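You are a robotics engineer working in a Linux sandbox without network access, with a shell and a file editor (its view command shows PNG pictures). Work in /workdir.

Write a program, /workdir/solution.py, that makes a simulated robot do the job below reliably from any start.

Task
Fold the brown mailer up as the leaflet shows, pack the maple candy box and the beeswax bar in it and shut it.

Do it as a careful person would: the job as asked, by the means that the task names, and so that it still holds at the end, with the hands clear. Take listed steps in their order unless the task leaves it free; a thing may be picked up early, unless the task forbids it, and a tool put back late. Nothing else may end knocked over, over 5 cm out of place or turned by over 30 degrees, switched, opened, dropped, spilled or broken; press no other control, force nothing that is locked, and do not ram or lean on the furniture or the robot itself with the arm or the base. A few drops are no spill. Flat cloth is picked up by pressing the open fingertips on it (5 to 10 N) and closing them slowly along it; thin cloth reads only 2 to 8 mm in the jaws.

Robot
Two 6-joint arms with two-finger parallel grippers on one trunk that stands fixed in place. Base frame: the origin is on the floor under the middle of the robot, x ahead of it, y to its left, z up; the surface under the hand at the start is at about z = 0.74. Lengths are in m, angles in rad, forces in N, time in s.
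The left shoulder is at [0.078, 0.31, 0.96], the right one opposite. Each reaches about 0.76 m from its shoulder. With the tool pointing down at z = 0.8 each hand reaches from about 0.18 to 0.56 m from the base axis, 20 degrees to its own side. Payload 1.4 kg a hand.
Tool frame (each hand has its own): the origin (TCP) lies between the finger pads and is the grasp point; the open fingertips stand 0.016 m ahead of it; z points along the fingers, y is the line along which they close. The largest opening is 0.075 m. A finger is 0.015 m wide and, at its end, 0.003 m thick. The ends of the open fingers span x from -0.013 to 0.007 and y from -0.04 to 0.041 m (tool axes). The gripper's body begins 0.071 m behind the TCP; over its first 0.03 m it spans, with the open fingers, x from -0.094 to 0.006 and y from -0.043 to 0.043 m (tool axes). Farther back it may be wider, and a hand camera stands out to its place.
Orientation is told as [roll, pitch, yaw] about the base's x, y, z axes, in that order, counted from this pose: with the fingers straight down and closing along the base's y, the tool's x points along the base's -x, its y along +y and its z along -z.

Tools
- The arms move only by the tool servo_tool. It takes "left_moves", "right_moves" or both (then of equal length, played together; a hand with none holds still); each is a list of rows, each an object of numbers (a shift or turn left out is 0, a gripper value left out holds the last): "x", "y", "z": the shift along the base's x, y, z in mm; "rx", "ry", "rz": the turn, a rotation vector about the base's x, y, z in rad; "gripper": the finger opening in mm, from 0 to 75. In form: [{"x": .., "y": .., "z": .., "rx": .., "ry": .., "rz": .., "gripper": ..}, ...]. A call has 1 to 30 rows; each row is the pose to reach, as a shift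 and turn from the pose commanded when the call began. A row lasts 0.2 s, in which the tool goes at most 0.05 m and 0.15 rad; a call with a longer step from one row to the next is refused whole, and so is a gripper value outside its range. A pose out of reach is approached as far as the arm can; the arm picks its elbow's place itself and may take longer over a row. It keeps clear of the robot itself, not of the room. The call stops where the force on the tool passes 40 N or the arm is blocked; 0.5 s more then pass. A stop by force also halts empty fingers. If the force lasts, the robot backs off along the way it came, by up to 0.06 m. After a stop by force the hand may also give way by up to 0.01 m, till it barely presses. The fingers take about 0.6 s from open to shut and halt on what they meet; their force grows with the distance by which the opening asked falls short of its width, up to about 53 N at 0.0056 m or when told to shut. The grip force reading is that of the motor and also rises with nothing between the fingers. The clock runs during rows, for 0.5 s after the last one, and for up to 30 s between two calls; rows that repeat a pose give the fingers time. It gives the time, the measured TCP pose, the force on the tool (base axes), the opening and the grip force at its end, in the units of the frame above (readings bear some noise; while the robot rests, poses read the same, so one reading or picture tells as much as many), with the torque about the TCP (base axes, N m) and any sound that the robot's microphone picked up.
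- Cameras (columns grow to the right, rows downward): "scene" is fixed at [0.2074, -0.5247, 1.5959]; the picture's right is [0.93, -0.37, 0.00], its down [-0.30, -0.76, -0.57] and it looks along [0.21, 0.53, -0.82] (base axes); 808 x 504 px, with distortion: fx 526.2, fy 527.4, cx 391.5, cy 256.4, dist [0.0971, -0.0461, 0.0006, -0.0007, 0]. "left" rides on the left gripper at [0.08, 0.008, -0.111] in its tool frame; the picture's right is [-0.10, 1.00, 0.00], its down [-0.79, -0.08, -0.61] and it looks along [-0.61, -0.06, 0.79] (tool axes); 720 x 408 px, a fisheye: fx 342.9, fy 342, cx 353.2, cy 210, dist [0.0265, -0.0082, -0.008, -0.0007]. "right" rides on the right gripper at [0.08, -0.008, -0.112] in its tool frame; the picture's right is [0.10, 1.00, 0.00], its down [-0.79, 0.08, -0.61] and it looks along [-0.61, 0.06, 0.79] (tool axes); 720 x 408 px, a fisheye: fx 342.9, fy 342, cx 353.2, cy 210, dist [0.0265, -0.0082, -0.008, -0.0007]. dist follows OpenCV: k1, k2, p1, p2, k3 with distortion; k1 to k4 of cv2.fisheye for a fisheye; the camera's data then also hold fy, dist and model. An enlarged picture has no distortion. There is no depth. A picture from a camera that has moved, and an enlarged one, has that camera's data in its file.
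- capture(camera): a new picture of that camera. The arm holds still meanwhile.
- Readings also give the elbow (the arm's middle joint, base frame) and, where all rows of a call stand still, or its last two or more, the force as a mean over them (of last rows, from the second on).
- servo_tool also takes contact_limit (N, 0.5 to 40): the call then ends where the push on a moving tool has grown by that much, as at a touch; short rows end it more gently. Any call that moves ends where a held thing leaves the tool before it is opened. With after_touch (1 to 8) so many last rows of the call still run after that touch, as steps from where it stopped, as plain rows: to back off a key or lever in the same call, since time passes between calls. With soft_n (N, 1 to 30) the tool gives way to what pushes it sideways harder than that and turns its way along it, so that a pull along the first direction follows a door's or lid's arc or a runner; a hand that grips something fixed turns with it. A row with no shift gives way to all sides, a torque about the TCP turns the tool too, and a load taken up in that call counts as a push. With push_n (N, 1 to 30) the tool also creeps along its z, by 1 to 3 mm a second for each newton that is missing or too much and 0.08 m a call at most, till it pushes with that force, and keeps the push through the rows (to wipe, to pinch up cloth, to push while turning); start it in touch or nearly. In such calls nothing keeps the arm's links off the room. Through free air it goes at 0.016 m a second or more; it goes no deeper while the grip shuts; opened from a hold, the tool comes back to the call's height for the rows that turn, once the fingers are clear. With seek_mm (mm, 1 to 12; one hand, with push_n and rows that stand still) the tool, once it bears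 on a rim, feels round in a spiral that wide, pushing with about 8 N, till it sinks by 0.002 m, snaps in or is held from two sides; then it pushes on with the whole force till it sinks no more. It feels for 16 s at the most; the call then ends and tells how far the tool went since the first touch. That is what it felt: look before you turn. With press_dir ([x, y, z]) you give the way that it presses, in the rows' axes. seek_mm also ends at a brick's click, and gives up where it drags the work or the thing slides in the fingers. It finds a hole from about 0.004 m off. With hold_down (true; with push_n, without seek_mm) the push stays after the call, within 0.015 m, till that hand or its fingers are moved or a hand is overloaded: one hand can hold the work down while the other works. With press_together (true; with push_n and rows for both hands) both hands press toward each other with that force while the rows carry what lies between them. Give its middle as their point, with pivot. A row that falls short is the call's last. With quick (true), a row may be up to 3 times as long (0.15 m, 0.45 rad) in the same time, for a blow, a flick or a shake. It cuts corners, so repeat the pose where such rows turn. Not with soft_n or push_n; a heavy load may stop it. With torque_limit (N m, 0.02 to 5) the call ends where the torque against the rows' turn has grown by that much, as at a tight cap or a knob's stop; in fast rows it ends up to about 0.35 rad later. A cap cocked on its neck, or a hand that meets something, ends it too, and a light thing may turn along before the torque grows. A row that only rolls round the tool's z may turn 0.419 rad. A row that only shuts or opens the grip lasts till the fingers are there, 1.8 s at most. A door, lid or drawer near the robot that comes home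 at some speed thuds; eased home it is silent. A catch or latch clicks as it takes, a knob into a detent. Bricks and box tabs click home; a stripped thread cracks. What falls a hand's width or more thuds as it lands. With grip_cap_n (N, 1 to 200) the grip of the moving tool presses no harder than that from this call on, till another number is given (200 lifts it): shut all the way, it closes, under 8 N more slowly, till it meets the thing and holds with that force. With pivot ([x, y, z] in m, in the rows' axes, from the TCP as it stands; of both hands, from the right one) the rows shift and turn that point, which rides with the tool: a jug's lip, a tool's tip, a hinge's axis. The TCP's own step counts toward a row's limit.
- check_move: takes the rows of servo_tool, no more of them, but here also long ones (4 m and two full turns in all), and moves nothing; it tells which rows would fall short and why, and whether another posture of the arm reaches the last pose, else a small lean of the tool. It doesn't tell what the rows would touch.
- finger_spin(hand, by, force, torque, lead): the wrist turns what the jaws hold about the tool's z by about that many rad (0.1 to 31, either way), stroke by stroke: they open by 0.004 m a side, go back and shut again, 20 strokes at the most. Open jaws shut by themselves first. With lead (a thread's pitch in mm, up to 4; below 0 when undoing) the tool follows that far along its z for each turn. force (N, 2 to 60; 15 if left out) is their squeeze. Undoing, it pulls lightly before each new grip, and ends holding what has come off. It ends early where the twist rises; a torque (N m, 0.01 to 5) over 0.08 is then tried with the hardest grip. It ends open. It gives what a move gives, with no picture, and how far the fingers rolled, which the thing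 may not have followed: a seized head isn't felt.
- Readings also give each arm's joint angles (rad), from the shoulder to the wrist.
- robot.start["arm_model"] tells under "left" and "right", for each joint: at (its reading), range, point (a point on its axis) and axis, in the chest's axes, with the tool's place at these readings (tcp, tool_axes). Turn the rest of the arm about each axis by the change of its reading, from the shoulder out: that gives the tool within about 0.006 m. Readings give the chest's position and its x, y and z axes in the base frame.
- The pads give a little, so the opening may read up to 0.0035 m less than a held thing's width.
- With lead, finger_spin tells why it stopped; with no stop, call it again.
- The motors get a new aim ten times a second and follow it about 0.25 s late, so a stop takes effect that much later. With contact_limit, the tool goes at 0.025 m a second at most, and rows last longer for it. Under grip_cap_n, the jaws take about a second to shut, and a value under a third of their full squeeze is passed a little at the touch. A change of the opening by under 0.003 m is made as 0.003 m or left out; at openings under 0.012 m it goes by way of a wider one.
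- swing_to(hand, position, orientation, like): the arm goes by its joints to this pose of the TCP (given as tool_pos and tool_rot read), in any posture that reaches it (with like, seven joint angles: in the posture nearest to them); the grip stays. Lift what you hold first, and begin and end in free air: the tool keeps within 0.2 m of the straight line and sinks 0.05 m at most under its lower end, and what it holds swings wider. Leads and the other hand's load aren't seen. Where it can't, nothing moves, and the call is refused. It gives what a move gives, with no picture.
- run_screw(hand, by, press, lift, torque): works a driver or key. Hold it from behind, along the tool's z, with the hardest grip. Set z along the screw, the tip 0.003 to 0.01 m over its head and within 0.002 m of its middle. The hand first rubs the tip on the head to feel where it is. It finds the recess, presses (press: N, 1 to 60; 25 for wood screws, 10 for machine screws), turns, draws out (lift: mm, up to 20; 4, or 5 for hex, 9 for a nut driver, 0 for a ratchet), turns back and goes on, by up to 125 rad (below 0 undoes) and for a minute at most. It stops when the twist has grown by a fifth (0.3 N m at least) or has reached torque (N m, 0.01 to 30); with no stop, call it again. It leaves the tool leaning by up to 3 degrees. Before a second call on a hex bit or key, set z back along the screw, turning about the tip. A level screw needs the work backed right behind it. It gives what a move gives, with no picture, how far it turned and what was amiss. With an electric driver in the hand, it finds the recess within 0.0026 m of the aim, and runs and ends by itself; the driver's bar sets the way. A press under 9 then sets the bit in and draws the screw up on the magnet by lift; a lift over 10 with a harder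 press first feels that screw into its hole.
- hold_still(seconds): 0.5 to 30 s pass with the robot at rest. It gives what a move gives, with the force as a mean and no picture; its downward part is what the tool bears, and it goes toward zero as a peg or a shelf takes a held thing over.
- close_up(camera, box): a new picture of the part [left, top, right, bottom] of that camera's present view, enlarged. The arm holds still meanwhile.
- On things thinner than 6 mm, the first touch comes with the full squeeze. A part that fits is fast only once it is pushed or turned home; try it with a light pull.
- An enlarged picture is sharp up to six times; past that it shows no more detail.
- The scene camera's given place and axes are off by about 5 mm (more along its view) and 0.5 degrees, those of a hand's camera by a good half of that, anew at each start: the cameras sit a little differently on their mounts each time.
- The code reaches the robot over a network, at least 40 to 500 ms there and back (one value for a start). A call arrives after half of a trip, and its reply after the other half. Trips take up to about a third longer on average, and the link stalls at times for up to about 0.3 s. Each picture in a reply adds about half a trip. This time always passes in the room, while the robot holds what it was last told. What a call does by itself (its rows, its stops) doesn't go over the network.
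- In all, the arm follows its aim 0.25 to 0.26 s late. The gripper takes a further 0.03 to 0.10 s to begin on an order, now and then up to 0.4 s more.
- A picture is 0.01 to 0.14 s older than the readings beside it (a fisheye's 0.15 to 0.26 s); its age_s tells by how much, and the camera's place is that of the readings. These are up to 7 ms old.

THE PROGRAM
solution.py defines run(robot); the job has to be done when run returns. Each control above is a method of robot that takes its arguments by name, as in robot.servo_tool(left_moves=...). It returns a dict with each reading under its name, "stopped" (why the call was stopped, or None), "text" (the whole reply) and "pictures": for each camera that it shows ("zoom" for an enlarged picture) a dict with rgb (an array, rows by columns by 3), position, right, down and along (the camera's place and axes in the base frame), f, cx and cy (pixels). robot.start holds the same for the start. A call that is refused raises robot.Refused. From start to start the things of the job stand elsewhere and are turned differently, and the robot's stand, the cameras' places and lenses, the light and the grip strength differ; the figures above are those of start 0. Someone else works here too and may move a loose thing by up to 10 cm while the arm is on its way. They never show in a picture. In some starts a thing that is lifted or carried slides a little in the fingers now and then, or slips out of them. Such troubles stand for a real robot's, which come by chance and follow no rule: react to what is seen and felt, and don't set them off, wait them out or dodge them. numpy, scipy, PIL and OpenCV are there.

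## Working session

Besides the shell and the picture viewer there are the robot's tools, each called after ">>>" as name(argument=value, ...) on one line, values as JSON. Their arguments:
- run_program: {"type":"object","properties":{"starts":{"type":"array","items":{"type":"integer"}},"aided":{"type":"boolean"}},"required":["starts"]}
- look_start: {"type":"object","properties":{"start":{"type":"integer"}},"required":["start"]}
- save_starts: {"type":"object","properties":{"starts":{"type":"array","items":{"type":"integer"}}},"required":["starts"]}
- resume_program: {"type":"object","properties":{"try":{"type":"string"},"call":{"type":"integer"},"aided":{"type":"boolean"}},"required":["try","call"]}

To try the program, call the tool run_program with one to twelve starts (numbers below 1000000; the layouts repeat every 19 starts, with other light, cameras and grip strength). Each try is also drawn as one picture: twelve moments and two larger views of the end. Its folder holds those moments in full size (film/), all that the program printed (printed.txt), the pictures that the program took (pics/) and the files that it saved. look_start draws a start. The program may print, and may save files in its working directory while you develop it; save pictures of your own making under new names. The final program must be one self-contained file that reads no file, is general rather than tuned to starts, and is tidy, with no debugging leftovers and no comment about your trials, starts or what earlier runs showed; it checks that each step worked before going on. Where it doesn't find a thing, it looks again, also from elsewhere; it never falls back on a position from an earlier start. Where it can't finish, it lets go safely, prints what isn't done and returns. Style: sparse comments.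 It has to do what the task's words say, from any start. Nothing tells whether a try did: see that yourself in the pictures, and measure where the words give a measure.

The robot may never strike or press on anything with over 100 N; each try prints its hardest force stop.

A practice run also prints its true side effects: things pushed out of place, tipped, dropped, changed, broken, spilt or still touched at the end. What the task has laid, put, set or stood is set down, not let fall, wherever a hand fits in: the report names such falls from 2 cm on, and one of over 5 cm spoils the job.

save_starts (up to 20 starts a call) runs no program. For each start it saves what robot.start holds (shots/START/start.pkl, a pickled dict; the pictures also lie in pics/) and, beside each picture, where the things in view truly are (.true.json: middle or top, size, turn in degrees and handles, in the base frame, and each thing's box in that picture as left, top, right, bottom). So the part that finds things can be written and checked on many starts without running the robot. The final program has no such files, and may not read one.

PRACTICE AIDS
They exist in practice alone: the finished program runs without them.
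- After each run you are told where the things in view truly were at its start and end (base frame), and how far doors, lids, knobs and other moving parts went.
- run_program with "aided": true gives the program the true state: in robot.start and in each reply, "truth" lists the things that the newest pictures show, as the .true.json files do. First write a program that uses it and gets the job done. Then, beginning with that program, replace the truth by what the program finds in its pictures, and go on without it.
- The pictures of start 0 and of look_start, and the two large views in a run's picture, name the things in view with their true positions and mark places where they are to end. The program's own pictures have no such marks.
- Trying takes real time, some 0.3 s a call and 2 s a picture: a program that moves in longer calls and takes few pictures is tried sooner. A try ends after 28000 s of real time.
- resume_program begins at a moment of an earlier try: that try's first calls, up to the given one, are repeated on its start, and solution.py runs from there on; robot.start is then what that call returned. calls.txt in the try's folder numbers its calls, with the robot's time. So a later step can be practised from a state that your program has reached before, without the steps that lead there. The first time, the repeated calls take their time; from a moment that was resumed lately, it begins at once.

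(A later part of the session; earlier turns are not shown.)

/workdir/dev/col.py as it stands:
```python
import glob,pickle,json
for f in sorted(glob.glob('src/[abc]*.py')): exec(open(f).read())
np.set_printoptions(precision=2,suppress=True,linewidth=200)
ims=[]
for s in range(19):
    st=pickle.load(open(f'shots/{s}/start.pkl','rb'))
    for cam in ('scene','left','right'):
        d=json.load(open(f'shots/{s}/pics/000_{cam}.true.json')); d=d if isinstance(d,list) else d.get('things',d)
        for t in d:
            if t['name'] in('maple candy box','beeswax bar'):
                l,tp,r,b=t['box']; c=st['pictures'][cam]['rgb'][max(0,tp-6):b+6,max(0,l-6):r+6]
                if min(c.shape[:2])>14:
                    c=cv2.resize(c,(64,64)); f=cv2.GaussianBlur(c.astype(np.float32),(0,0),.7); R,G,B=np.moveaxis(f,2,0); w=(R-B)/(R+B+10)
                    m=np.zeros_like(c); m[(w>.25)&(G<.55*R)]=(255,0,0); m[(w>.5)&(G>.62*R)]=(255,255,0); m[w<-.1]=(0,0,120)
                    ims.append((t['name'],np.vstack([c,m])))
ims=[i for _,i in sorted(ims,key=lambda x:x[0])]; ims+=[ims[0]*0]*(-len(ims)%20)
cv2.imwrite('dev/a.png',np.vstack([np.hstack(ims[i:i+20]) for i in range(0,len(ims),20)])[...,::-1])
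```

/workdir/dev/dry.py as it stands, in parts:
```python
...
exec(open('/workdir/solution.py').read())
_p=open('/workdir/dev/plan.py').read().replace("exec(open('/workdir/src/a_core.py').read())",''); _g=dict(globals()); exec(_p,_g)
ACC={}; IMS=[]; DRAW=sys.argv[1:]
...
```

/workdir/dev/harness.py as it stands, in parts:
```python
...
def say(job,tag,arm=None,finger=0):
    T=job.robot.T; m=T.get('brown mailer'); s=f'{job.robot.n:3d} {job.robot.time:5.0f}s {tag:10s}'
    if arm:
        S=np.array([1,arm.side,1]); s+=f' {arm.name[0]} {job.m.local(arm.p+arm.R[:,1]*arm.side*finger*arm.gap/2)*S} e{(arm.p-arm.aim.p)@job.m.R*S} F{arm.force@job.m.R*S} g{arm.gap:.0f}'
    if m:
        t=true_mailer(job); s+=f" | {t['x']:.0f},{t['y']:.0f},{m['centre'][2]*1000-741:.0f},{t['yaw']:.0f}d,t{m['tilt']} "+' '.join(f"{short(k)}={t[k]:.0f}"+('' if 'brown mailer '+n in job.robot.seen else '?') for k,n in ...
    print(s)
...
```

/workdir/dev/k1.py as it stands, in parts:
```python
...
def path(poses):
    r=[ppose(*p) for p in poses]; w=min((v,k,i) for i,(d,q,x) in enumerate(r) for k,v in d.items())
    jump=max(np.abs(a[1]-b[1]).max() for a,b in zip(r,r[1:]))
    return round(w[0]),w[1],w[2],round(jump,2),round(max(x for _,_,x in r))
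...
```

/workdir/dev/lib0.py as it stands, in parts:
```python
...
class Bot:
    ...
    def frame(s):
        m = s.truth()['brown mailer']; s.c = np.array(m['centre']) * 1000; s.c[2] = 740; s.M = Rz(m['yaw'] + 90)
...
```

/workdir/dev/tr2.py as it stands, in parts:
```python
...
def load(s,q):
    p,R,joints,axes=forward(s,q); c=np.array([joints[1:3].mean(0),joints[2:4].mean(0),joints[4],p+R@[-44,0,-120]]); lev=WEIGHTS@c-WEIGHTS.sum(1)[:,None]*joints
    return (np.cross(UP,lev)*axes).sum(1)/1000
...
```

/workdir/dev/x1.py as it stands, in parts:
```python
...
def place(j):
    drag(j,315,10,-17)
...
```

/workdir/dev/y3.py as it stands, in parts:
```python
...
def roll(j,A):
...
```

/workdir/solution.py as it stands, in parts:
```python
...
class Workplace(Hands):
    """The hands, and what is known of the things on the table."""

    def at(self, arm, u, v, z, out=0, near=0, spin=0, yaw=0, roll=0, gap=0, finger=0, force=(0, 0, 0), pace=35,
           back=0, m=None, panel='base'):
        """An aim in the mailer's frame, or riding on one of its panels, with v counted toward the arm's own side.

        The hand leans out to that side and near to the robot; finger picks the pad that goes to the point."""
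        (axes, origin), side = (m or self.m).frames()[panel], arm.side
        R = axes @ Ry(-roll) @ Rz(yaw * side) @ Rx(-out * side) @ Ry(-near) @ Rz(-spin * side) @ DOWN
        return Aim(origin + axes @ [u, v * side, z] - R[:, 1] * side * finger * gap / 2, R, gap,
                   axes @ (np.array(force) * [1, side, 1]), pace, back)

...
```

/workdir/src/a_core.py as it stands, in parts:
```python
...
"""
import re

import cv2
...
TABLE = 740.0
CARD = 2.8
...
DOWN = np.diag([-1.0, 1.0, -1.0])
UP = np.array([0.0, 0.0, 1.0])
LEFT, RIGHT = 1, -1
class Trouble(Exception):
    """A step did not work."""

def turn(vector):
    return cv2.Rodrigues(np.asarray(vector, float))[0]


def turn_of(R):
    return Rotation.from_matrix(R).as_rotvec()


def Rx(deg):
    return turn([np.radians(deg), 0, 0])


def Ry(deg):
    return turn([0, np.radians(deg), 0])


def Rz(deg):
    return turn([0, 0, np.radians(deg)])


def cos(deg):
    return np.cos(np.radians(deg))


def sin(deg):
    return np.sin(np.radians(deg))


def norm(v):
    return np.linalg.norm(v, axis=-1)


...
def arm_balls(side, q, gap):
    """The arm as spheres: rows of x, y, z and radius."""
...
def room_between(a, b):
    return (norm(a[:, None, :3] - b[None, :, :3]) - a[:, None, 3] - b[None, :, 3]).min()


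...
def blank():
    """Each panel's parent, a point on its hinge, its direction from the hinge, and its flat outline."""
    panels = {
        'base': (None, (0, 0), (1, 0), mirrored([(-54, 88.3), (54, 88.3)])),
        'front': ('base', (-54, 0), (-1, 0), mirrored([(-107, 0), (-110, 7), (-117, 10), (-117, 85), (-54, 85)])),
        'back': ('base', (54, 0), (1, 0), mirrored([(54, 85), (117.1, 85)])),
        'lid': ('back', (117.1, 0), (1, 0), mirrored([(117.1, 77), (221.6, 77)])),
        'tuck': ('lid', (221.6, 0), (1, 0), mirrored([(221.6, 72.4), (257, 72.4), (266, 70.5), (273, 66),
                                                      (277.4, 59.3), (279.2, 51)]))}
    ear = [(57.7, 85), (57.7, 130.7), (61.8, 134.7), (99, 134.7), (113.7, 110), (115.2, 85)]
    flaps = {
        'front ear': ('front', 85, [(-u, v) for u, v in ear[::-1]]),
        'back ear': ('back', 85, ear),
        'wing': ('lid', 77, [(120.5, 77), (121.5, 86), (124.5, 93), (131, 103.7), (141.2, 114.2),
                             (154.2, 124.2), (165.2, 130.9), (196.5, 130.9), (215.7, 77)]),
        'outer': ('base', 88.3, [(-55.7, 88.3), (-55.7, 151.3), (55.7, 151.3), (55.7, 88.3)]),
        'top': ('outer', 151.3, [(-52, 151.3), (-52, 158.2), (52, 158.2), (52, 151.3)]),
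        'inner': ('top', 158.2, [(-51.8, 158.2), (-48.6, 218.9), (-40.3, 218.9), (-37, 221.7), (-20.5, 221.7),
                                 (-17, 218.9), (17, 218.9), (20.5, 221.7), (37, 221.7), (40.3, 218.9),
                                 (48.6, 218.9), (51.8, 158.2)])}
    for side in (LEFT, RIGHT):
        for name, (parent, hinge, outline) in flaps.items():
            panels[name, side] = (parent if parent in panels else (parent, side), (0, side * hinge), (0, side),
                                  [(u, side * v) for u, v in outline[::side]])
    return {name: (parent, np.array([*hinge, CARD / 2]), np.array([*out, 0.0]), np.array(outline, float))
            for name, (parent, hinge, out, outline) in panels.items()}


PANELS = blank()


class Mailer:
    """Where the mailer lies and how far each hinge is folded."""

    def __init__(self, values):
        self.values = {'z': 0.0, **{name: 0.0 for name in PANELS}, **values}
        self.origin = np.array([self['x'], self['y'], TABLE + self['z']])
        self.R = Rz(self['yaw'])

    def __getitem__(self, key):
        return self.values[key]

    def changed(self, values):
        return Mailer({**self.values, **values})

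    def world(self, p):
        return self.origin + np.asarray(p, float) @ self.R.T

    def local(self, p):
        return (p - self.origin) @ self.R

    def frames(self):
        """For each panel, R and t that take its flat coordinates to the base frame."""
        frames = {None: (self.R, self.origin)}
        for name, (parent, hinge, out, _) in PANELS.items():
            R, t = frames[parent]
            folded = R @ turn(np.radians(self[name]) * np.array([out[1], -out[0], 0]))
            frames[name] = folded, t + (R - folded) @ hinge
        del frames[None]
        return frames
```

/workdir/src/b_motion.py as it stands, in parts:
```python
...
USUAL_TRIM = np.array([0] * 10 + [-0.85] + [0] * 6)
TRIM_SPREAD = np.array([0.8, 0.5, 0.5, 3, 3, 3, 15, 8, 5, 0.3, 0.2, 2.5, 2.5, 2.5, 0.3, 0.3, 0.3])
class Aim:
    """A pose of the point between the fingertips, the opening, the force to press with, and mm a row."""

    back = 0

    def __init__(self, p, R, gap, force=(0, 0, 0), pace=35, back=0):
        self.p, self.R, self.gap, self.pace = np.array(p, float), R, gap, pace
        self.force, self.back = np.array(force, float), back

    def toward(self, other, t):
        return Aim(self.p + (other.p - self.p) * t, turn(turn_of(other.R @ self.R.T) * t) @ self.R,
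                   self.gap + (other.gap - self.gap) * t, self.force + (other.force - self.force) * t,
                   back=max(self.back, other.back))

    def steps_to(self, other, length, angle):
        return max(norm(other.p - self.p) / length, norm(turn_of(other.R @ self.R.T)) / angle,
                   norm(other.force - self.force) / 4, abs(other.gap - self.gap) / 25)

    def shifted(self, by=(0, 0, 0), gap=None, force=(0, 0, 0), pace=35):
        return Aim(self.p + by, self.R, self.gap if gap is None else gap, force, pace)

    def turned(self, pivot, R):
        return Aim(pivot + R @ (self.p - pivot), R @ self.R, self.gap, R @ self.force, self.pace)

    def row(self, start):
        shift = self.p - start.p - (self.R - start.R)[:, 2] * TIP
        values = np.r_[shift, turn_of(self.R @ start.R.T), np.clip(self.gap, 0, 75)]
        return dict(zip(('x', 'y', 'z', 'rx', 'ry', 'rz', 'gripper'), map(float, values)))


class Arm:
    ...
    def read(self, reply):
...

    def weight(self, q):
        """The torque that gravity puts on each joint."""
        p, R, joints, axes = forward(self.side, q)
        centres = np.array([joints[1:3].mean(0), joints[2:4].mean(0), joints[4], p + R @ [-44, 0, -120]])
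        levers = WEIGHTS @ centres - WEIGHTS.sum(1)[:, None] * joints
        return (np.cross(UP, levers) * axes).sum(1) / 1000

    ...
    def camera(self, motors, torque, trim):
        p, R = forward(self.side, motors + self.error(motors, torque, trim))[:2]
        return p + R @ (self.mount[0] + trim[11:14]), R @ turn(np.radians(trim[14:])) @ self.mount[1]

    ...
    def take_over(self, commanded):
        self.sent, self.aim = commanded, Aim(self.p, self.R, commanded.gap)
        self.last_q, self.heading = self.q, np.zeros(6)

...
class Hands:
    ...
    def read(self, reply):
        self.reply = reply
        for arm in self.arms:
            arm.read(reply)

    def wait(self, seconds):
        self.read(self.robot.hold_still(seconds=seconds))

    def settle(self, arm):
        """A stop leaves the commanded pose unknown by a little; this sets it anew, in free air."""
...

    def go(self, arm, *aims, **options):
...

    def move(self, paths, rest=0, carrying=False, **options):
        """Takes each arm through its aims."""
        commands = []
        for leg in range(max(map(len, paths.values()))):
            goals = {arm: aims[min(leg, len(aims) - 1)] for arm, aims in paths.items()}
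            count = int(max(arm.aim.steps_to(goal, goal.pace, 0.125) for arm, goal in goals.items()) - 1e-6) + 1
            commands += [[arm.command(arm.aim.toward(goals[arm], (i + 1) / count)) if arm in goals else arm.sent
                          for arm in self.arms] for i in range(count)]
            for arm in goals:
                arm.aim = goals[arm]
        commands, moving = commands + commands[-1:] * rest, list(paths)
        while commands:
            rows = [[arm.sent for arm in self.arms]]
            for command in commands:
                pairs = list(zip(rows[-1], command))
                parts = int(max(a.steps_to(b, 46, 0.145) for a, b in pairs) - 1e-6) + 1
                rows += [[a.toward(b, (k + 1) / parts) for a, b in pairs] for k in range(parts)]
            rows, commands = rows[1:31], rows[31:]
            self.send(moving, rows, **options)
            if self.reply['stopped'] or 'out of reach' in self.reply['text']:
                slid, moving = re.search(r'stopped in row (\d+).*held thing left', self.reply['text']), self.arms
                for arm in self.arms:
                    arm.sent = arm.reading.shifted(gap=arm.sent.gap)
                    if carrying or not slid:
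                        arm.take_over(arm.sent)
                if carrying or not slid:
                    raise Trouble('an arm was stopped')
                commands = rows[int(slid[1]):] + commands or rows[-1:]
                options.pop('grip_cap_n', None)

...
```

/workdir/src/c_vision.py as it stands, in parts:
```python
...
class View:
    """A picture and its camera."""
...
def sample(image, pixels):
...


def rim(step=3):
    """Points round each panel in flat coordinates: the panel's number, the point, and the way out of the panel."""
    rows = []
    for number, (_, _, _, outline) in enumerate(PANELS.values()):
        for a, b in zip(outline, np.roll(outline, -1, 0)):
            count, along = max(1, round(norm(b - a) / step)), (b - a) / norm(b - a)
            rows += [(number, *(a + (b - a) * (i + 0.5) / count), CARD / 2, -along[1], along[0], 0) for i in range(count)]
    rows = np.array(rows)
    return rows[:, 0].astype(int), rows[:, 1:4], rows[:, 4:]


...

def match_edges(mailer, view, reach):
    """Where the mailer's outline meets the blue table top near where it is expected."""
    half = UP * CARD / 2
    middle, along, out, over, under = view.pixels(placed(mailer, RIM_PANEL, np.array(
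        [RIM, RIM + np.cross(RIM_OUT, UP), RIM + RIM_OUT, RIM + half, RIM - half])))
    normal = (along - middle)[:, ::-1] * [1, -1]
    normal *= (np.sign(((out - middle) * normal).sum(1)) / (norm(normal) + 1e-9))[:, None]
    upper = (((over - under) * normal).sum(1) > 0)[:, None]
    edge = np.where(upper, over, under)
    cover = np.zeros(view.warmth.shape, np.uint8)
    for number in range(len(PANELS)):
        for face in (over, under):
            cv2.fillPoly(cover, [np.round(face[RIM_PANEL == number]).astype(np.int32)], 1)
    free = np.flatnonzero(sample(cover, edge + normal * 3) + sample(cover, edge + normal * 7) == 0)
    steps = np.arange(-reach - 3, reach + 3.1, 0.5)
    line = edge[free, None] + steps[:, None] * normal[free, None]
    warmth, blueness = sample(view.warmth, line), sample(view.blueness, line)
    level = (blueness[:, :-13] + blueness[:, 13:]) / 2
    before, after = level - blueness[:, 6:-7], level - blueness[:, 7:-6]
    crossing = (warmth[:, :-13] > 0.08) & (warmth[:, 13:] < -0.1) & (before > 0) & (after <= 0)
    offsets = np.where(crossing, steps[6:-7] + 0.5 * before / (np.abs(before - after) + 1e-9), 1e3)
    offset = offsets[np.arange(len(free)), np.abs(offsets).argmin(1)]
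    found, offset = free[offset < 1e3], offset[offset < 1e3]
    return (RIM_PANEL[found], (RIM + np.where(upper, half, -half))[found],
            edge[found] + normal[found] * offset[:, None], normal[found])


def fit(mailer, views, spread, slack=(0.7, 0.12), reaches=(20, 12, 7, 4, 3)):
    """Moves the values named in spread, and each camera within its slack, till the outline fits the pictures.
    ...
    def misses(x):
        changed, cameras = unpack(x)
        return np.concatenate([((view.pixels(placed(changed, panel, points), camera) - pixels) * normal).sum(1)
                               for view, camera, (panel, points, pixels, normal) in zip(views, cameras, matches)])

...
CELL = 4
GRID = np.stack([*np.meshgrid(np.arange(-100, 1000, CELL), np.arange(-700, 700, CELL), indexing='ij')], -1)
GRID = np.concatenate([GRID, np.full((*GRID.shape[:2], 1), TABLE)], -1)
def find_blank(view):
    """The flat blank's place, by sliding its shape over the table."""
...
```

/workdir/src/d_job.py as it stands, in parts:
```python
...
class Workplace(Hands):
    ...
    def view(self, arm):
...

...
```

View /workdir/dev/a.png

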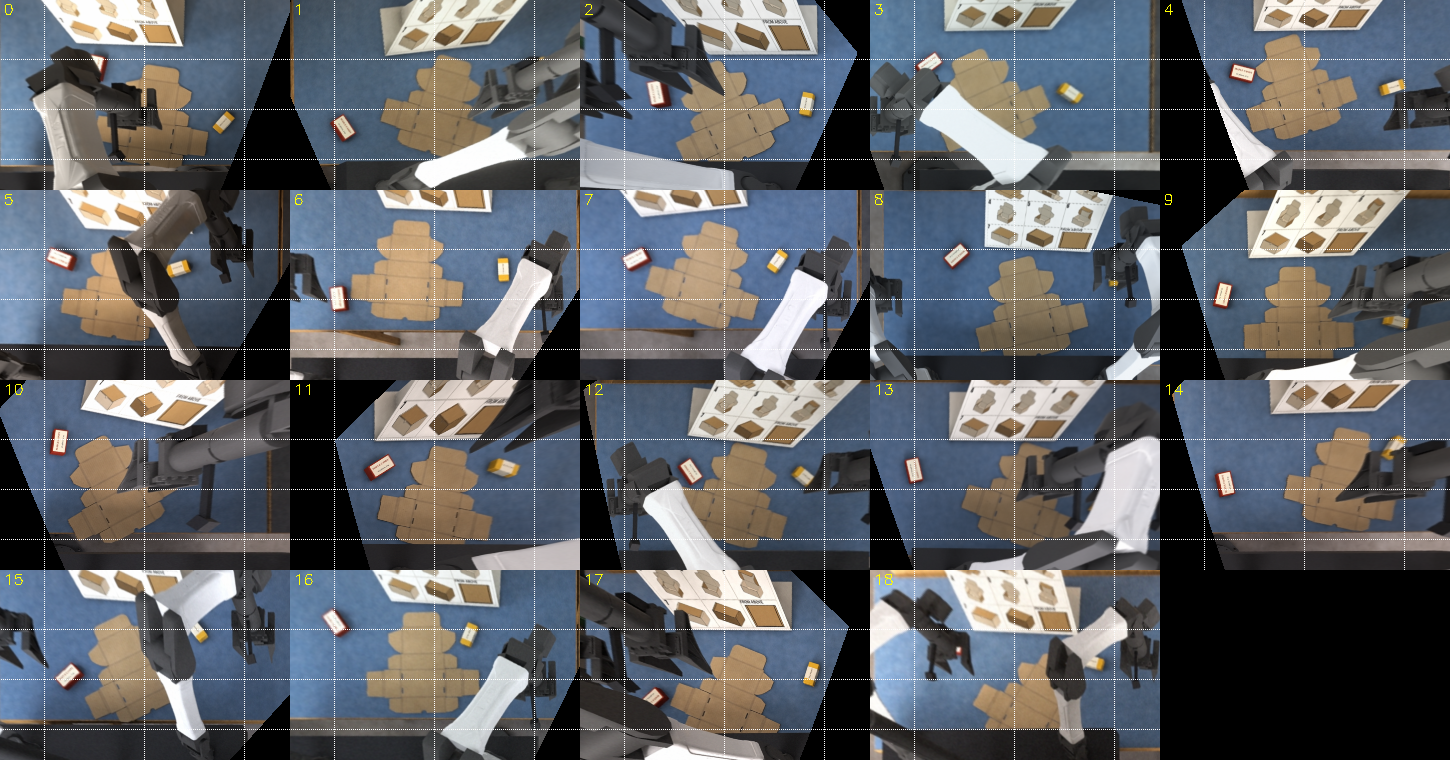

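```bash
cd /workdir && sed -i "s/if t\['name'\] in('maple/if 'box' in t and t['name'] in('maple/" dev/col.py && python3 dev/col.py
```

```text
(no output)
```

View /workdir/dev/a.png

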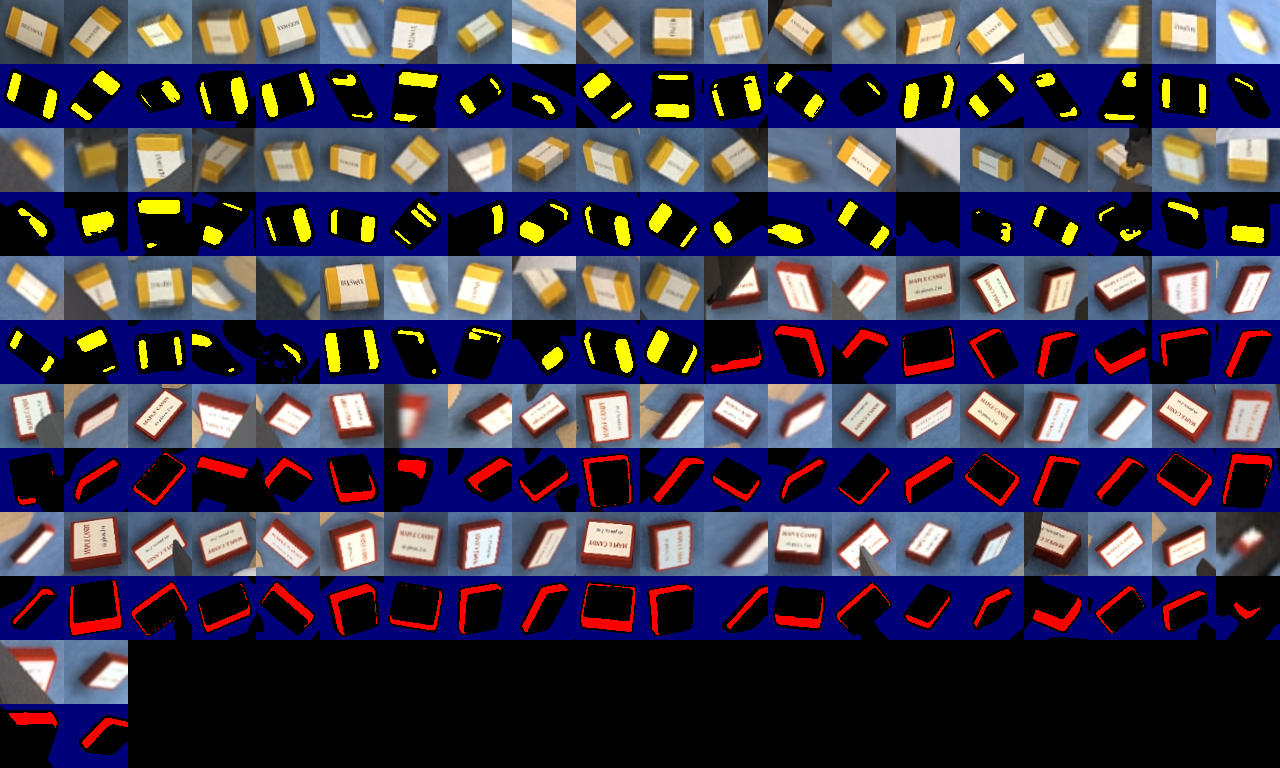

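```bash
cd /workdir && for r in 068 047 038; do grep -v -e tight -e '^ *$' runs/${r}_start4/printed.txt | sed 's/e\[[^]]*\] F\[[^]]*\]//' | cut -c1-150 | head -24; done
```

```text
132   320s pinch      l [127.9  97.1 101.5]  g2 | 383,1,2,-2d,t1 front=75 back=61 lid=-26 Lfe=86? Lbe=81 Lw=28 Rfe=85 Rbe=79 Rw=9
134   327s lid 15     l [ 36.9 100.6 122.9]  g2 | 383,1,1,-2d,t0 back=93? lid=13 Lw=-5
135   331s rel        l [ 52.7 100.7 124.8]  g70 | 383,1,1,-2d,t0 back=85? lid=2 Lw=1
136   333s off        l [ 64.2 148.7 125.8]  g70 | 383,1,1,-2d,t0 
136   333s MARK backL | 383,1,1,-2d,t0 front=74? back=85? lid=2? Lfe=86 Lbe=80 Rfe=85 Rbe=79 Rw=9
141   346s pinch      r [-64.7  45.8  31.1]  g2 | 380,2,1,-2d,t0 
142   348s lifted     r [-54.5  54.9  36.2]  g2 | 384,-6,9,-2d,t5 front=88 back=82 Ro=5
143   350s under      l [ -7.5 198.2   8.2]  g0 | 383,-6,9,-2d,t5 
145   354s set        r [-55.5  45.4  32. ]  g2 | 383,0,1,-3d,t0 Lo=15 Lt=8 Li=7 Ro=1
146   357s up         l [-12.2  80.  109. ]  g72 | 383,0,1,-3d,t0 back=80 Lfe=90 Lbe=90 Lo=90
147   359s 70         l [-11.7  44.6  81.5]  g72 | 383,0,0,-3d,t0 Lt=60 Li=14
148   361s 102        l [-10.4  39.   55. ]  g68 | 383,0,0,-3d,t0 Lt=64 Li=46
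149   366s squeezed   l [-9.2 80.5 14.8]  g9 | 383,0,0,-3d,t0 Lt=68 Li=112
150   367s eased      l [-8.  69.1 14.8]  g26 | 383,0,0,-3d,t0 Lt=62 Li=106
151   370s free       l [-5.8 80.8 85.7]  g0 | 383,0,1,-3d,t0 Lfe=86 Lbe=81 Lo=52 Lt=38 Li=64
152   373s pressed    l [-9.  73.2 69.9]  g0 | 383,0,0,-3d,t0 Lbe=94 Lo=56 Li=77
154   378s off        l [-53.8 170.6 117.6]  g50 | 383,0,0,-3d,t0 front=85? Lbe=81 Lo=51 Li=60
154   378s MARK rollL | 383,0,0,-3d,t0 front=85? back=80? Lfe=86 Lbe=81 Lo=51 Lt=37 Li=60 Rfe=85 Rbe=79 Rw=9
159   389s pinch      l [-57.7  44.1  34.3]  g2 | 381,-1,1,-4d,t0 lid=1? Lo=40
161   395s back       r [64.  71.2 41.5]  g0 | 382,-1,1,-4d,t0 front=88 back=85
162   397s rel        r [ -6.4 238.4  73.5]  g0 | 382,-1,1,-4d,t0 
163   399s lifted     l [-55.6  53.7  38.5]  g2 | 381,5,9,-4d,t6 Ro=20?
164   402s under      r [ -8.1 197.9  11.2]  g0 | 381,5,9,-4d,t6 Ro=0
166   405s set        l [-55.7  44.5  34.2]  g2 | 382,1,1,-4d,t0 Lt=37 Ro=15 Rt=8 Ri=7
 72   144s hold       l [-79.9  26.    6.3]  g21 | 392,7,1,-4d,t0 back=75 lid=-27? Lbe=-7 Rbe=-7 Rw=-2
 73   146s pinch      r [ 81.8 102.6 117.9]  g2 | 393,7,4,-4d,t4 front=4 back=74 lid=-27 Lbe=-7? Rbe=-7 Rw=36
 74   153s up         r [-62.7 109.5 180.2]  g2 | 364,1,44,-8d,t52 front=52 back=75 lid=-32 Lbe=-7 Lo=2 Rbe=-7 Rw=33
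 75   154s half       r [ 14.7 107.6 160.5]  g2 | 384,4,26,-5d,t27 front=27 back=75 lid=-26 Lbe=-7? Lo=3 Rbe=-7 Rw=36
 76   156s off        l [-70.7  76.7  70.9]  g21 | 390,8,27,-16d,t22 front=26 back=78 lid=-24 Lbe=-7 Rbe=-7 Rw=23
 77   160s down       r [116.5 172.1 102.8]  g60 | 416,17,0,-13d,t0 front=26 back=77? lid=-24 Lbe=-7? Rbe=-7 Rw=9
 77   160s MARK front | 416,17,0,-13d,t0 front=26 back=77? lid=-24 Lbe=-7? Rbe=-7 Rw=9
 79   166s hold       l [15.2 59.7 -1.1]  g10 | 416,17,0,-13d,t0 front=26 back=77 lid=-24 Lbe=-7 Rbe=-7 Rw=9?
 80   168s low        r [-118.8   50.4   12. ]  g0 | 416,17,0,-13d,t0 front=26 back=77 lid=-24 Lbe=-7 Rbe=-7? Rw=9?
 81   171s w 60       r [-90.5  48.4  39.9]  g0 | 416,17,0,-13d,t0 front=60 back=77 lid=-24 Lbe=-7 Rbe=-7? Rw=9?
 82   173s w 100      r [-45.4  48.   48.7]  g0 | 416,17,0,-13d,t0 front=105 back=77 lid=-24? Lbe=-7 Rbe=-7 Rw=9?
 83   175s w 130      r [-21.2  48.7  37.9]  g0 | 416,17,0,-13d,t0 front=136 back=77 lid=-24? Lfe=-2 Lbe=-7 Rfe=-2 Rbe=-7 Rw=9?
 84   176s F 9        r [-18.7  48.3  35.4]  g0 | 416,17,0,-13d,t0 front=140 back=77 lid=-24? Lfe=-10 Lbe=-7 Rfe=-10 Rbe=-7 Rw=9?
 85   178s F 12       r [-19.   48.2  34.8]  g0 | 416,17,0,-13d,t0 front=140 back=77 lid=-24? Lfe=-10 Lbe=-7 Rfe=-10 Rbe=-7 Rw=9?
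 86   179s F 15       r [-20.5  46.9  32.7]  g0 | 416,17,0,-13d,t0 front=140 back=77 lid=-24? Lfe=-11 Lbe=-7 Rfe=-11 Rbe=-7 Rw=9?
 87   180s F 18       r [-21.5  46.   31.1]  g0 | 416,17,0,-13d,t0 front=141 back=77 lid=-24? Lfe=-12 Lbe=-7 Rfe=-12 Rbe=-7 Rw=9?
 88   181s F 21       r [-20.7  46.1  30.5]  g0 | 416,17,0,-13d,t0 front=142 back=77 lid=-24? Lfe=-14 Lbe=-7 Rfe=-14 Rbe=-7 Rw=9?
 89   183s F 24       r [-20.2  46.2  29.8]  g0 | 416,17,0,-13d,t0 front=142 back=77 lid=-24? Lfe=-15 Lbe=-7 Rfe=-15 Rbe=-7 Rw=9?
 90   191s held       r [-19.9  46.1  29.7]  g0 | 416,17,0,-13d,t0 front=143 back=77 lid=-24? Lfe=-17 Lbe=-7 Rfe=-17 Rbe=-7 Rw=9?
 91   197s rel        r [-91.   46.6  95.9]  g0 | 416,17,0,-13d,t0 front=85 back=77 lid=-24 Lfe=-6 Lbe=-7 Rfe=-6 Rbe=-7? Rw=9?
 93   199s MARK front2 | 416,17,0,-13d,t0 front=85 back=77 lid=-24 Lfe=-6 Lbe=-7 Rfe=-6 Rbe=-7? Rw=9?
 95   206s hold       l [ -2.4 142.5   3.5]  g50 | 406,56,1,-11d,t0 front=84 back=75 lid=-26? Lfe=-6 Lbe=-7 Rfe=-6? Rbe=-7 Rw=9
 96   208s by front   r [-79.8 118.6  16.4]  g0 | 406,56,1,-11d,t0 front=84 back=75 lid=-26? Lfe=-6 Lbe=-7 Rfe=-6 Rbe=-7? Rw=9?
 97   211s e 60       r [-39.9 116.5  13.9]  g0 | 406,56,1,-11d,t0 front=96? back=75 lid=-26? Lfe=-6 Lbe=-7 Rfe=28 Rbe=-7 Rw=9?
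 49    85s hold       l [-30.8  25.5   1.9]  g56 | 310,9,0,-16d,t0 Rw=25
 50    88s in         r [178.9 113.8  13. ]  g50 | 310,9,0,-16d,t0 Rw=27
 51    90s pinch      r [179.4  94.7  26.1]  g2 | 310,9,0,-16d,t0 Rw=51
 53    92s w 40       r [138.6 100.2  93.4]  g2 | 310,9,1,-16d,t0 back=38 lid=2 Rw=39
 54    94s w 70       r [ 89.4 106.3 118.8]  g2 | 310,9,0,-16d,t0 back=69 Rw=17
 55    96s w 100      r [ 52.2 107.8 123.2]  g2 | 310,9,0,-16d,t0 back=94 lid=-3 Rw=-6
 56    97s w 120      r [ 38.  108.1 119.5]  g2 | 310,9,0,-16d,t0 back=108 lid=-16 Rw=-10
 57    98s down       r [ 40.4 107.2 120.1]  g2 | 310,9,0,-16d,t0 back=108 lid=-16 Rw=-11
 58   102s free       r [ 35.9 107.2 117.9]  g2 | 310,9,0,-16d,t0 back=114? lid=-23 Rw=-12
 59   104s w 148      r [ 14.2 104.9  99.9]  g2 | 309,13,2,-14d,t1 back=141? lid=-50 Lbe=-8 Rbe=-8 Rw=-12
 60   105s F 17 147   r [ 12.2 105.5  96.7]  g2 | 309,13,2,-14d,t1 back=144? lid=-54 Lbe=-15 Rbe=-15 Rw=-13
 61   106s F 20 149   r [ 10.4 105.8  94.9]  g2 | 309,13,2,-14d,t1 back=146? lid=-55 Lbe=-20 Rbe=-21 Rw=-13
 63   116s held 146   r [ 10.7 103.3  97. ]  g2 | 309,14,1,-14d,t1 back=144? lid=-54 Lbe=-20 Rbe=-20 Rw=-13
 64   118s up         r [ 77.4 105.8 117.2]  g2 | 311,12,1,-17d,t0 back=93 lid=-27 Lbe=-7 Rbe=-7 Rw=-5
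 65   120s rel        r [ 90.4 169.5 112. ]  g40 | 309,13,0,-17d,t0 back=80? lid=-27 Lbe=-7 Rbe=-7 Rw=-2
 66   120s MARK lid_up | 309,13,0,-17d,t0 back=80? lid=-27 Lbe=-7 Rbe=-7 Rw=-2
 70   136s dragged    | 392,7,1,-4d,t0 back=75? lid=-27? Lbe=-7 Rbe=-7 Rw=-2
 70   136s MARK place2 | 392,7,1,-4d,t0 back=75? lid=-27? Lbe=-7 Rbe=-7 Rw=-2
 72   144s hold       l [-4.5 18.6  0.6]  g44 | 392,6,0,-4d,t0 back=75 lid=-27 Lbe=-7 Rbe=-7? Rw=-2?
 74   148s touch      r [-132.2   37.6    1.3]  g31 | 392,6,0,-4d,t0 back=75 lid=-27 Lbe=-7 Rbe=-7 Rw=-2?
 75   149s touch      r [-70.4  24.7  20. ]  g31 | 392,6,0,-4d,t0 back=75 lid=-27 Lbe=-7 Rbe=-7 Rw=-2?
 77   152s lift       r [-53.8  23.6  56.7]  g31 | 392,6,0,-4d,t0 back=75 lid=-27 Lbe=-7 Rbe=-7 Rw=-2?
 78   155s lift       r [-43.7  33.9  64.5]  g31 | 392,6,0,-4d,t0 back=75 lid=-27 Lbe=-7 Rbe=-7 Rw=-2?
 80   157s rel        r [-126.5   31.9   50.6]  g31 | 392,6,0,-4d,t0 back=75 lid=-27 Lbe=-7 Rbe=-7 Rw=-2?
```

```bash
cd /workdir && mkdir -p old && cp -r src dev old/ && python3 - <<'EOF'
s=open('src/a_core.py').read()
i=s.index("PANELS = blank()")
s=s[:i]+'''PANELS = blank()


def rim(step):
    """Points round each panel in flat coordinates: the panel's number, the point, and the way out of the panel."""
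    rows = []
    for number, (_, _, _, outline) in enumerate(PANELS.values()):
        for a, b in zip(outline, np.roll(outline, -1, 0)):
            count, along = max(1, round(norm(b - a) / step)), (b - a) / norm(b - a)
            rows += [(number, *(a + (b - a) * (i + 0.5) / count), CARD / 2, -along[1], along[0], 0)
                     for i in range(count)]
    rows = np.array(rows)
    return rows[:, 0].astype(int), rows[:, 1:4], rows[:, 4:]


RIM_PANEL, RIM, RIM_OUT = rim(3)


class Place:
    """A frame on the table."""

    def __init__(self, x, y, yaw):
        self.origin, self.R, self.yaw = np.array([x, y, TABLE]), Rz(yaw), yaw

    def world(self, p):
        return self.origin + np.asarray(p, float) @ self.R.T

    def local(self, p):
        return (p - self.origin) @ self.R

    def frames(self):
        return {'base': (self.R, self.origin)}


class Mailer(Place):
    """Where the mailer lies and how far each hinge is folded."""

    def __init__(self, values):
        self.values = {**{name: 0.0 for name in PANELS}, **values}
        super().__init__(self['x'], self['y'], self['yaw'])

    def __getitem__(self, key):
        return self.values[key]

    def changed(self, values):
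        return Mailer({**self.values, **values})

    def toward(self, values, t):
        return self.changed({key: self[key] + (value - self[key]) * t for key, value in values.items()})

    def frames(self):
        """For each panel, R and t that take its flat coordinates to the base frame."""
        frames = {None: (self.R, self.origin)}
        for name, (parent, hinge, out, _) in PANELS.items():
            R, t = frames[parent]
            folded = R @ turn(np.radians(self[name]) * np.array([out[1], -out[0], 0]))
            frames[name] = folded, t + (R - folded) @ hinge
        del frames[None]
        return frames

    def point(self, panel, u, v, z, side):
        """Where a point of the flat blank has got to, in the mailer's frame with v counted toward side."""
        R, t = self.frames()[panel]
        return self.local(R @ [u, v * side, z] + t) * [1, side, 1]

    def placed(self, panels, points):
        R, t = map(np.array, zip(*self.frames().values()))
        return np.einsum('nij,...nj->...ni', R[panels], points) + t[panels]

    def balls(self):
        points = self.placed(RIM_PANEL[::5], RIM[::5])
        return np.c_[points, np.full(len(points), 3)]


class Item:
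    """A thing to pack: its size, its colour as bounds on green over red, and where it was last seen."""

    def __init__(self, name, size, hues, warmth):
        self.name, self.size, self.hues, self.warmth = name, np.array(size, float), hues, warmth
        self.place = None

    def balls(self):
        corners = np.array([(u, v, 0) for u in (-0.4, 0, 0.4) for v in (-0.25, 0.25)]) * self.size
        return np.c_[self.place.world(corners), np.full(len(corners), 20)]
'''
open('src/a_core.py','w').write(s)

s=open('src/c_vision.py').read()
i=s.index("def rim(step=3)"); k=s.index("def match_edges")
s=s[:i]+s[k:]
s=s.replace("placed(mailer, RIM_PANEL","mailer.placed(RIM_PANEL").replace("placed(changed, panel","changed.placed(panel")
s+='''

def find_item(item, view, floor=0):
    """By how many mm the item's outline misses the likeliest patch in the picture, and its place there."""
    fine = cv2.resize(GRID, None, fx=2, fy=2) + UP * floor
    pixels = view.pixels(fine)
    warmth = sample(view.warmth, pixels)
    hue = sample(view.rgb[..., 1] / (view.rgb[..., 0] + 1), pixels)
    own = (warmth > item.warmth) & (hue > item.hues[0]) & (hue < item.hues[1])
    blobs = cv2.connectedComponents((warmth > -0.06).astype(np.uint8))[1]
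    count, groups = cv2.connectedComponents(cv2.dilate(own.astype(np.uint8), np.ones((33, 33))))
    ways = np.array([Rz(angle)[0] for angle in range(0, 360, 10)])
    corners = (np.indices((2, 2, 2)).reshape(3, -1).T - [0.5, 0.5, 0]) * item.size
    turned = np.array([corners @ Rz(yaw).T for yaw in range(180)])
    results = [(np.inf, 0, 0, 0)]
    for group in range(1, count):
        patch = own & (groups == group)
        for shape in (patch, np.isin(blobs, blobs[patch])):
            if patch.sum() < 20 or shape.sum() > 4000:
                continue
            extent, middle = (fine[shape] @ ways.T).max(0), fine[shape].mean(0)
            for _ in range(3):
                rays = middle + turned - view.p
                shadows = view.p + rays * (middle[2] - view.p[2]) / rays[..., 2:]
                misses = extent - (shadows @ ways.T).max(1)
                shifts = misses @ ways * 2 / len(ways)
                errors = np.sqrt(((misses - shifts @ ways.T) ** 2).mean(1))
                middle = middle + shifts[errors.argmin()]
            results.append((errors.min(), *middle[:2], errors.argmin()))
    return min(results)[0], Place(*min(results)[1:])
'''
open('src/c_vision.py','w').write(s)
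EOF
cat > dev/it.py <<'EOF'
import glob,pickle,json,time
for f in sorted(glob.glob('src/[abc]*.py')): exec(open(f).read())
items=[Item('maple candy box',(92,54,18),(0,.58),.2),Item('beeswax bar',(86,40,17),(.6,1),.5)]
for s in range(19):
    st=pickle.load(open(f'shots/{s}/start.pkl','rb')); out=''
    for cam in ('scene','left','right'):
        d=json.load(open(f'shots/{s}/pics/000_{cam}.true.json')); d={t['name']:t for t in (d if isinstance(d,list) else d.get('things',d))}
        v=View(st['pictures'][cam])
        for it in items:
            t0=time.time(); e,p=find_item(it,v); t=d.get(it.name)
            if e<6: out+=f" | {cam[0]}{it.name[0]} {e:.1f} "+(f"d{norm(p.origin[:2]-np.array(t['centre'][:2])*1000):.0f} a{(p.yaw-t['yaw']+90)%180-90:.0f}" if t else f'FALSE {p.origin[:2].round()}')
    print(s,out)
print(time.time()-t0)
EOF
python3 dev/it.py
```

```text
0  | sb 1.0 d6 a0 | lm 4.2 d43 a1 | rb 1.8 d17 a0
1  | sm 0.9 d6 a1 | lm 2.5 d48 a-1 | rm 5.3 d52 a0
2  | sb 1.2 d16 a0 | lb 1.2 d11 a2 | rm 2.5 d19 a1
3  | sb 1.0 d12 a1 | rb 1.0 d14 a1
4  | sm 2.6 d8 a0 | sb 1.2 d6 a0 | rb 2.4 d25 a-7
5  | sm 2.6 d26 a-1 | sb 5.8 d18 a2 | rb 0.8 d18 a-3
6  | sm 1.0 d14 a-1 | sb 0.9 d11 a0 | lm 2.8 d9 a0 | lb 1.3 d7 a1
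7  | sm 0.9 d10 a-1 | sb 1.0 d3 a0 | rm 1.4 d50 a0
8  | sm 1.0 d10 a1 | rm 3.9 d51 a2
9  | sm 0.8 d13 a1 | lm 4.8 d49 a2 | lb 3.8 d53 a6 | rm 2.7 d14 a1 | rb 1.2 d8 a1
10  | sm 0.6 d6 a1 | lm 2.4 d17 a-4 | lb 3.3 d42 a-4 | rm 2.3 d32 a-7
11  | sm 0.6 d20 a0 | sb 1.5 d31 a2 | lm 1.6 d7 a0 | lb 1.3 d4 a-1 | rb 2.3 d22 a5
12  | sm 0.9 d4 a0 | lm 1.0 d17 a-2 | rm 2.8 d31 a0 | rb 2.0 d12 a4
13  | sm 0.6 d14 a0 | lm 3.9 d22 a-4 | lb 2.0 d36 a-1 | rm 2.3 d42 a2 | rb 1.9 d8 a2
14  | sm 0.9 d7 a1 | lm 2.0 d16 a1
15  | sm 1.6 d16 a0 | lm 2.1 d14 a-1
16  | sm 1.0 d32 a0 | sb 1.2 d21 a0 | rm 1.5 d72 a-3
17  | sb 1.1 d7 a1 | lm 1.6 d13 a0 | lb 1.8 d23 a0 | rm 2.0 d20 a-5 | rb 2.2 d24 a0
18  | lb 3.9 d33 a4 | rb 3.3 d26 a6
0.05354642868041992
```

```bash
cd /workdir && cat > src/d_job.py <<'EOF'


# ---------------------------------------------------------------- knowing the table and getting about

SURVEY = [(330, 200, 200, 0, 0, 45), (305, 140, 190, 10, -15, 0), (400, 250, 170, 0, 10, 100),
          (450, 150, 90, 25, 15, 80), (340, 300, 110, 0, -5, 75), (290, 150, 75, 30, -15, 50),
          (330, 90, 90, 55, -10, 10), (350, 100, 130, 35, -10, -25), (400, 80, 70, 45, 10, 60),
          (310, 130, 70, 30, 0, 110), (380, 200, 70, 5, 10, 70), (350, 170, 150, 15, 0, 90)]
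SEARCH = [(380, 330, 170, 0, 0, 0), (360, 250, 190, 0, 0, -45), (420, 400, 170, 0, 0, 60), (330, 330, 190, 0, -15, 0)]
ROOM = Place(0, 0, 0)


class Workplace(Hands):
    """The hands, and what is known of the things on the table."""

    def __init__(self, robot):
        super().__init__(robot)
        self.items = [Item('maple candy box', (92, 54, 18), (0, 0.58), 0.2),
                      Item('beeswax bar', (86, 40, 17), (0.6, 1), 0.5)]
        self.m, self.bare, self.far = None, np.zeros(GRID.shape[:2], bool), None

    def at(self, arm, u, v, z, out=0, near=0, spin=0, yaw=0, roll=0, gap=0, finger=0, force=(0, 0, 0), pace=30,
           back=0, m=None, panel='base'):
        """An aim in the mailer's frame, or riding on one of its panels, with v counted toward the arm's own side.

        The hand leans out to that side and near to the robot; finger picks the pad that goes to the point."""
        (axes, origin), side = (m or self.m).frames()[panel], arm.side
        R = axes @ Ry(-roll) @ Rz(yaw * side) @ Rx(-out * side) @ Ry(-near) @ Rz(-spin * side) @ DOWN
        return Aim(origin + axes @ [u, v * side, z] - R[:, 1] * side * finger * gap / 2, R, gap,
                   axes @ (np.array(force) * [1, side, 1]), pace, back)

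    def where(self, arm, finger=0):
        return self.m.local(arm.p + arm.R[:, 1] * arm.side * finger * arm.gap / 2) * [1, arm.side, 1]

    def route(self, arm, goal, obstacles, load=0):
        """The shortest of some detours that keeps clear of the obstacles and within reach."""
        def state(aim):
            balls = arm.balls(aim)
            x, _, z, radius = balls.T
            return balls[:, :3], np.array([room_between(np.r_[balls, [[*aim.p, load]]], obstacles), arm.room(aim) - 5,
                                           (z - radius).min() - TABLE + 8,
                                           (self.far + 0.25 * (z - TABLE) - x - radius).min()])

        start = arm.aim.shifted()
        ends = [state(start), state(goal)]

        @functools.cache
        def cost(a, b):
            steps, total = a.steps_to(b, 25, 0.15), 0
            for t in np.linspace(0, 1, int(steps) + 2)[1:]:
                points, rooms = state(a.toward(b, t))
                wanted = np.min([end_rooms + 0.2 * norm(points - end).max() for end, end_rooms in ends], 0)
                total += (np.maximum(np.minimum(wanted, 28) - rooms, 0) ** 2).sum() / 25
            return total + steps

        def detours(aim):
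            back, out = -aim.R[:, 2], np.array([0, arm.side, 0])
            return [aim] + [aim.shifted(by, pace=28) for by in (
                back * 45, back * 100, UP * 45, UP * 95, UP * 45 + out * 70, UP * 20 + out * 150)]

        best, way = np.inf, None
        for least, a, b in sorted(((cost(start, a) + a.steps_to(b, 25, 0.15) + cost(b, goal), a, b) for a, b in
                                   itertools.product(detours(start), detours(goal))), key=lambda row: row[0]):
            if least < best and cost(start, a) + cost(a, b) + cost(b, goal) < best:
                best, way = cost(start, a) + cost(a, b) + cost(b, goal), [start, a, b.shifted(pace=28), goal]
                bad = best - least  #D
        if bad > 25: print(f'   route {arm.name} bad {bad:.0f}', ends[0][1], ends[1][1])  #D
        return way

    def travel(self, goals, load=None, **options):
        """Takes the arms to their goals through free air."""
        things = [self.m.balls()] + [item.balls() for item in self.items if item.place and item is not load]
        paths = {}
        for arm, goal in goals.items():
            other = self.other(arm)
            obstacles = np.concatenate([*things, other.balls(goals.get(other, other.aim))])
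            paths[arm] = self.route(arm, goal.shifted(pace=22), obstacles, 45 if load else 0)
        self.move(paths, carrying=bool(load), **options)

    def lift(self, arm, by=25):
        self.go(arm, arm.aim.shifted(), arm.aim.shifted(UP * by, pace=15))

    def let_go(self):
        self.move({arm: [arm.aim.shifted(), arm.aim.shifted(gap=min(75, arm.gap + 14))] for arm in self.arms}, rest=2)
        for arm in self.arms:
            ways = [arm.aim.shifted(UP * up - arm.aim.R[:, 2] * back, pace=15) for back, up in ((70, 15), (40, 40), (0, 50))]
            self.go(arm, max(ways, key=lambda aim: min(25, arm.room(aim))), grip_cap_n=200)

    def view(self, arm):
        reply = self.robot.capture(camera=arm.name)
        view = View(reply['pictures'][arm.name], arm.camera(arm.motors, arm.torque, arm.trim))
        view.arms = np.concatenate([arm_balls(each.side, each.q, each.gap) for each in self.arms])
        return view

    def calibrate(self):
        """Finds the flat blank, and both arms' trims from pictures of it."""
        self.move({arm: [self.at(arm, 300, 400, 200, gap=75, m=ROOM)] for arm in self.arms}, rest=1)
        scene = View(self.robot.capture(camera='scene')['pictures']['scene'])
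        self.m = fit(find_blank(scene), [scene], {'x': 30, 'y': 30, 'yaw': 10})[0]
        shots = []
        for number, posture in enumerate(SURVEY):
            middle = Place(0, 0.4 * self.m['y'] + (0, 70, -70)[number % 3], 0)
            self.move({arm: [self.at(arm, *posture, gap=75, m=middle)] for arm in self.arms}, rest=2)
            for arm in self.arms:
                view = self.view(arm)
                if fit(self.m, [view], {}, (25, 5), (50, 40, 30, 30, 20, 14, 10, 6, 3, 3))[1] > 150:
                    shots.append((arm, arm.motors, arm.torque, self.m.local(view.p), self.m.R.T @ view.R))

        def unpack(x):
            trims = dict(zip(self.arms, USUAL_TRIM + x[3:].reshape(2, -1) * TRIM_SPREAD))
            return trims, self.m.changed({k: self.m[k] + d for k, d in zip(('x', 'y', 'yaw'), x[:3] * [6, 6, 0.4])})

        def misses(x):
            trims, m = unpack(x)
            rows = [x]
            for arm, motors, torque, p_seen, R_seen in shots:
                p, R = arm.camera(motors, torque, trims[arm])
                rows += [(m.local(p + R[:, 2] * 150) - p_seen - R_seen[:, 2] * 150) / 0.7,
                         np.degrees(turn_of(m.R.T @ R @ R_seen.T)) / 0.12]
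            return np.concatenate(rows)

        solution = least_squares(misses, np.zeros(3 + 2 * len(USUAL_TRIM)), loss='soft_l1', f_scale=2, ftol=1e-3)
        print('cal', len(shots), np.sqrt(np.mean(solution.fun ** 2)).round(2), np.abs(solution.fun).mean().round(2))  #D
        check(len(shots) >= 16 and np.abs(solution.fun).mean() < 1.5, 'the pictures of the blank disagree')
        trims, self.m = unpack(solution.x)
        for arm in self.arms:
            arm.trim = trims[arm]
            arm.read(self.reply)
            arm.take_over(arm.sent)
        gauge(self)  #D

    def survey(self):
        """Maps the bare table and finds the items."""
        errors = {item: 3.5 for item in self.items}
        for number, posture in enumerate([(350, 110, 150, 0, 10, 0)] + SEARCH):
            if number > 1 and max(errors.values()) < 3:
                break
            self.move({arm: [self.at(arm, *posture, gap=75, m=ROOM)] for arm in self.arms}, rest=2)
            for view in map(self.view, self.arms):
                self.bare |= sample(view.warmth, view.pixels(GRID)) < -0.1
                for item in self.items:
                    error, place = find_item(item, view)
                    if error < errors[item]:
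                        errors[item], item.place = error, place
        bare = cv2.morphologyEx(self.bare.astype(np.uint8), cv2.MORPH_OPEN, np.ones((3, 3)))
        for thing in [self.m] + [item for item in self.items if item.place]:
            cells = cv2.convexHull(np.int32((thing.balls()[:, :3] - GRID[0, 0])[:, 1::-1] / CELL))
            cv2.fillConvexPoly(bare, cells, 1)
        self.bare = cv2.morphologyEx(bare, cv2.MORPH_CLOSE, np.ones((11, 11))) > 0
        ahead = (GRID[..., 0] > 500) & (np.abs(GRID[..., 1] + 50) < 100)
        self.far = GRID[ahead & ~self.bare][:, 0].min(initial=900)
        print('far', self.far, [round(e, 1) for e in errors.values()]); cv2.imwrite('bare.png', self.bare * np.uint8(255))  #D

    def look(self, expected={}, doubtful=()):
        """Measures the mailer anew from both sides."""
        self.m = self.m.changed(expected)
        views = []
        for posture in ((0, 185, 110, 25, 0, 90), (-75, 95, 110, 5, 0, 10)):
            over = Place(np.clip(self.m['x'] + 60 * cos(self.m['back']), 370, 470), np.clip(self.m['y'], -120, 120),
                         np.clip(self.m['yaw'], -10, 10))
            self.travel({arm: self.at(arm, *posture, gap=75, m=over) for arm in self.arms}, rest=2)
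            views += map(self.view, self.arms)
        self.m = dev_look(self, views, expected)  #D

    def bring(self, x, y, yaw):
        """Slides the mailer to where both hands can work on it."""
        goal = {'x': x, 'y': y, 'yaw': yaw}
        for _ in range(5):
            if np.hypot(x - self.m['x'], y - self.m['y']) < 14 and abs(yaw - self.m['yaw']) < 5:
                return
            (self.tow if self.m['front'] > 65 else self.drag)(goal)
            say(self, 'moved')  #D
            self.look(goal)
        raise Trouble('the mailer would not slide into place')

    def drag(self, goal):
        """Slides the blank with a fingertip on either side."""
        spots = [(0, 140), (35, 140)] + [(80, 115), (180, 112)] * (self.m['back'] < 5)
        places, paths, down = [self.m.toward(goal, t) for t in np.linspace(0, 1, 5)], {}, -10 * UP
        for arm in self.arms:
            way = max(([self.at(arm, u, v, 3, out=out, spin=spin, yaw=-m.yaw * arm.side, m=m) for m in places]
                       for u, v in spots for out, spin in ((30, 0), (30, 45), (35, 90))),
                      key=lambda way: min(45, arm.room(way[0]), arm.room(way[0].toward(way[-1], 1.25))))
            shift = way[-1].p - way[0].p
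            ahead = shift / norm(shift)
            way = [aim.shifted((shift / 4 + ahead * 4) * t, force=down + 5 * ahead, pace=10)
                   for aim, t in zip(way, np.linspace(-0.5, 0.5, 5))]
            paths[arm] = [way[0].shifted(UP * 12), way[0].shifted(pace=4), way[0].shifted(force=down), *way[1:],
                          way[-1].shifted(force=down), way[-1].shifted(), way[-1].shifted(UP * 30)]
        self.travel({arm: path[0].shifted(UP * 15) for arm, path in paths.items()})
        self.move(paths)

    def on_front(self, arm, angle, gap=0, height=33, force=0, m=None):
        return self.at(arm, -54 - height * cos(angle), 45, 1.4 + height * sin(angle), out=35, spin=90,
                       roll=90 - angle, gap=gap, force=(0, 0, -force), pace=12, m=m)

    def take_front(self, arm):
        angle = self.m['front']
        self.travel({arm: self.on_front(arm, angle, 44, 88)})
        self.go(arm, self.on_front(arm, angle, 44), self.on_front(arm, angle), rest=3)
        say(self, 'take front', arm)  #D
        check(arm.has_card(), 'the fingers missed the front wall')

    def leave_front(self, arm, m=None):
        self.go(arm, self.on_front(arm, 88, m=m), self.on_front(arm, 88, 36, m=m), self.on_front(arm, 88, 36, 88, m=m))

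    def tow(self, goal):
        """Slides the box by its front wall."""
        arm = self.left if self.m['y'] > 0 else self.right
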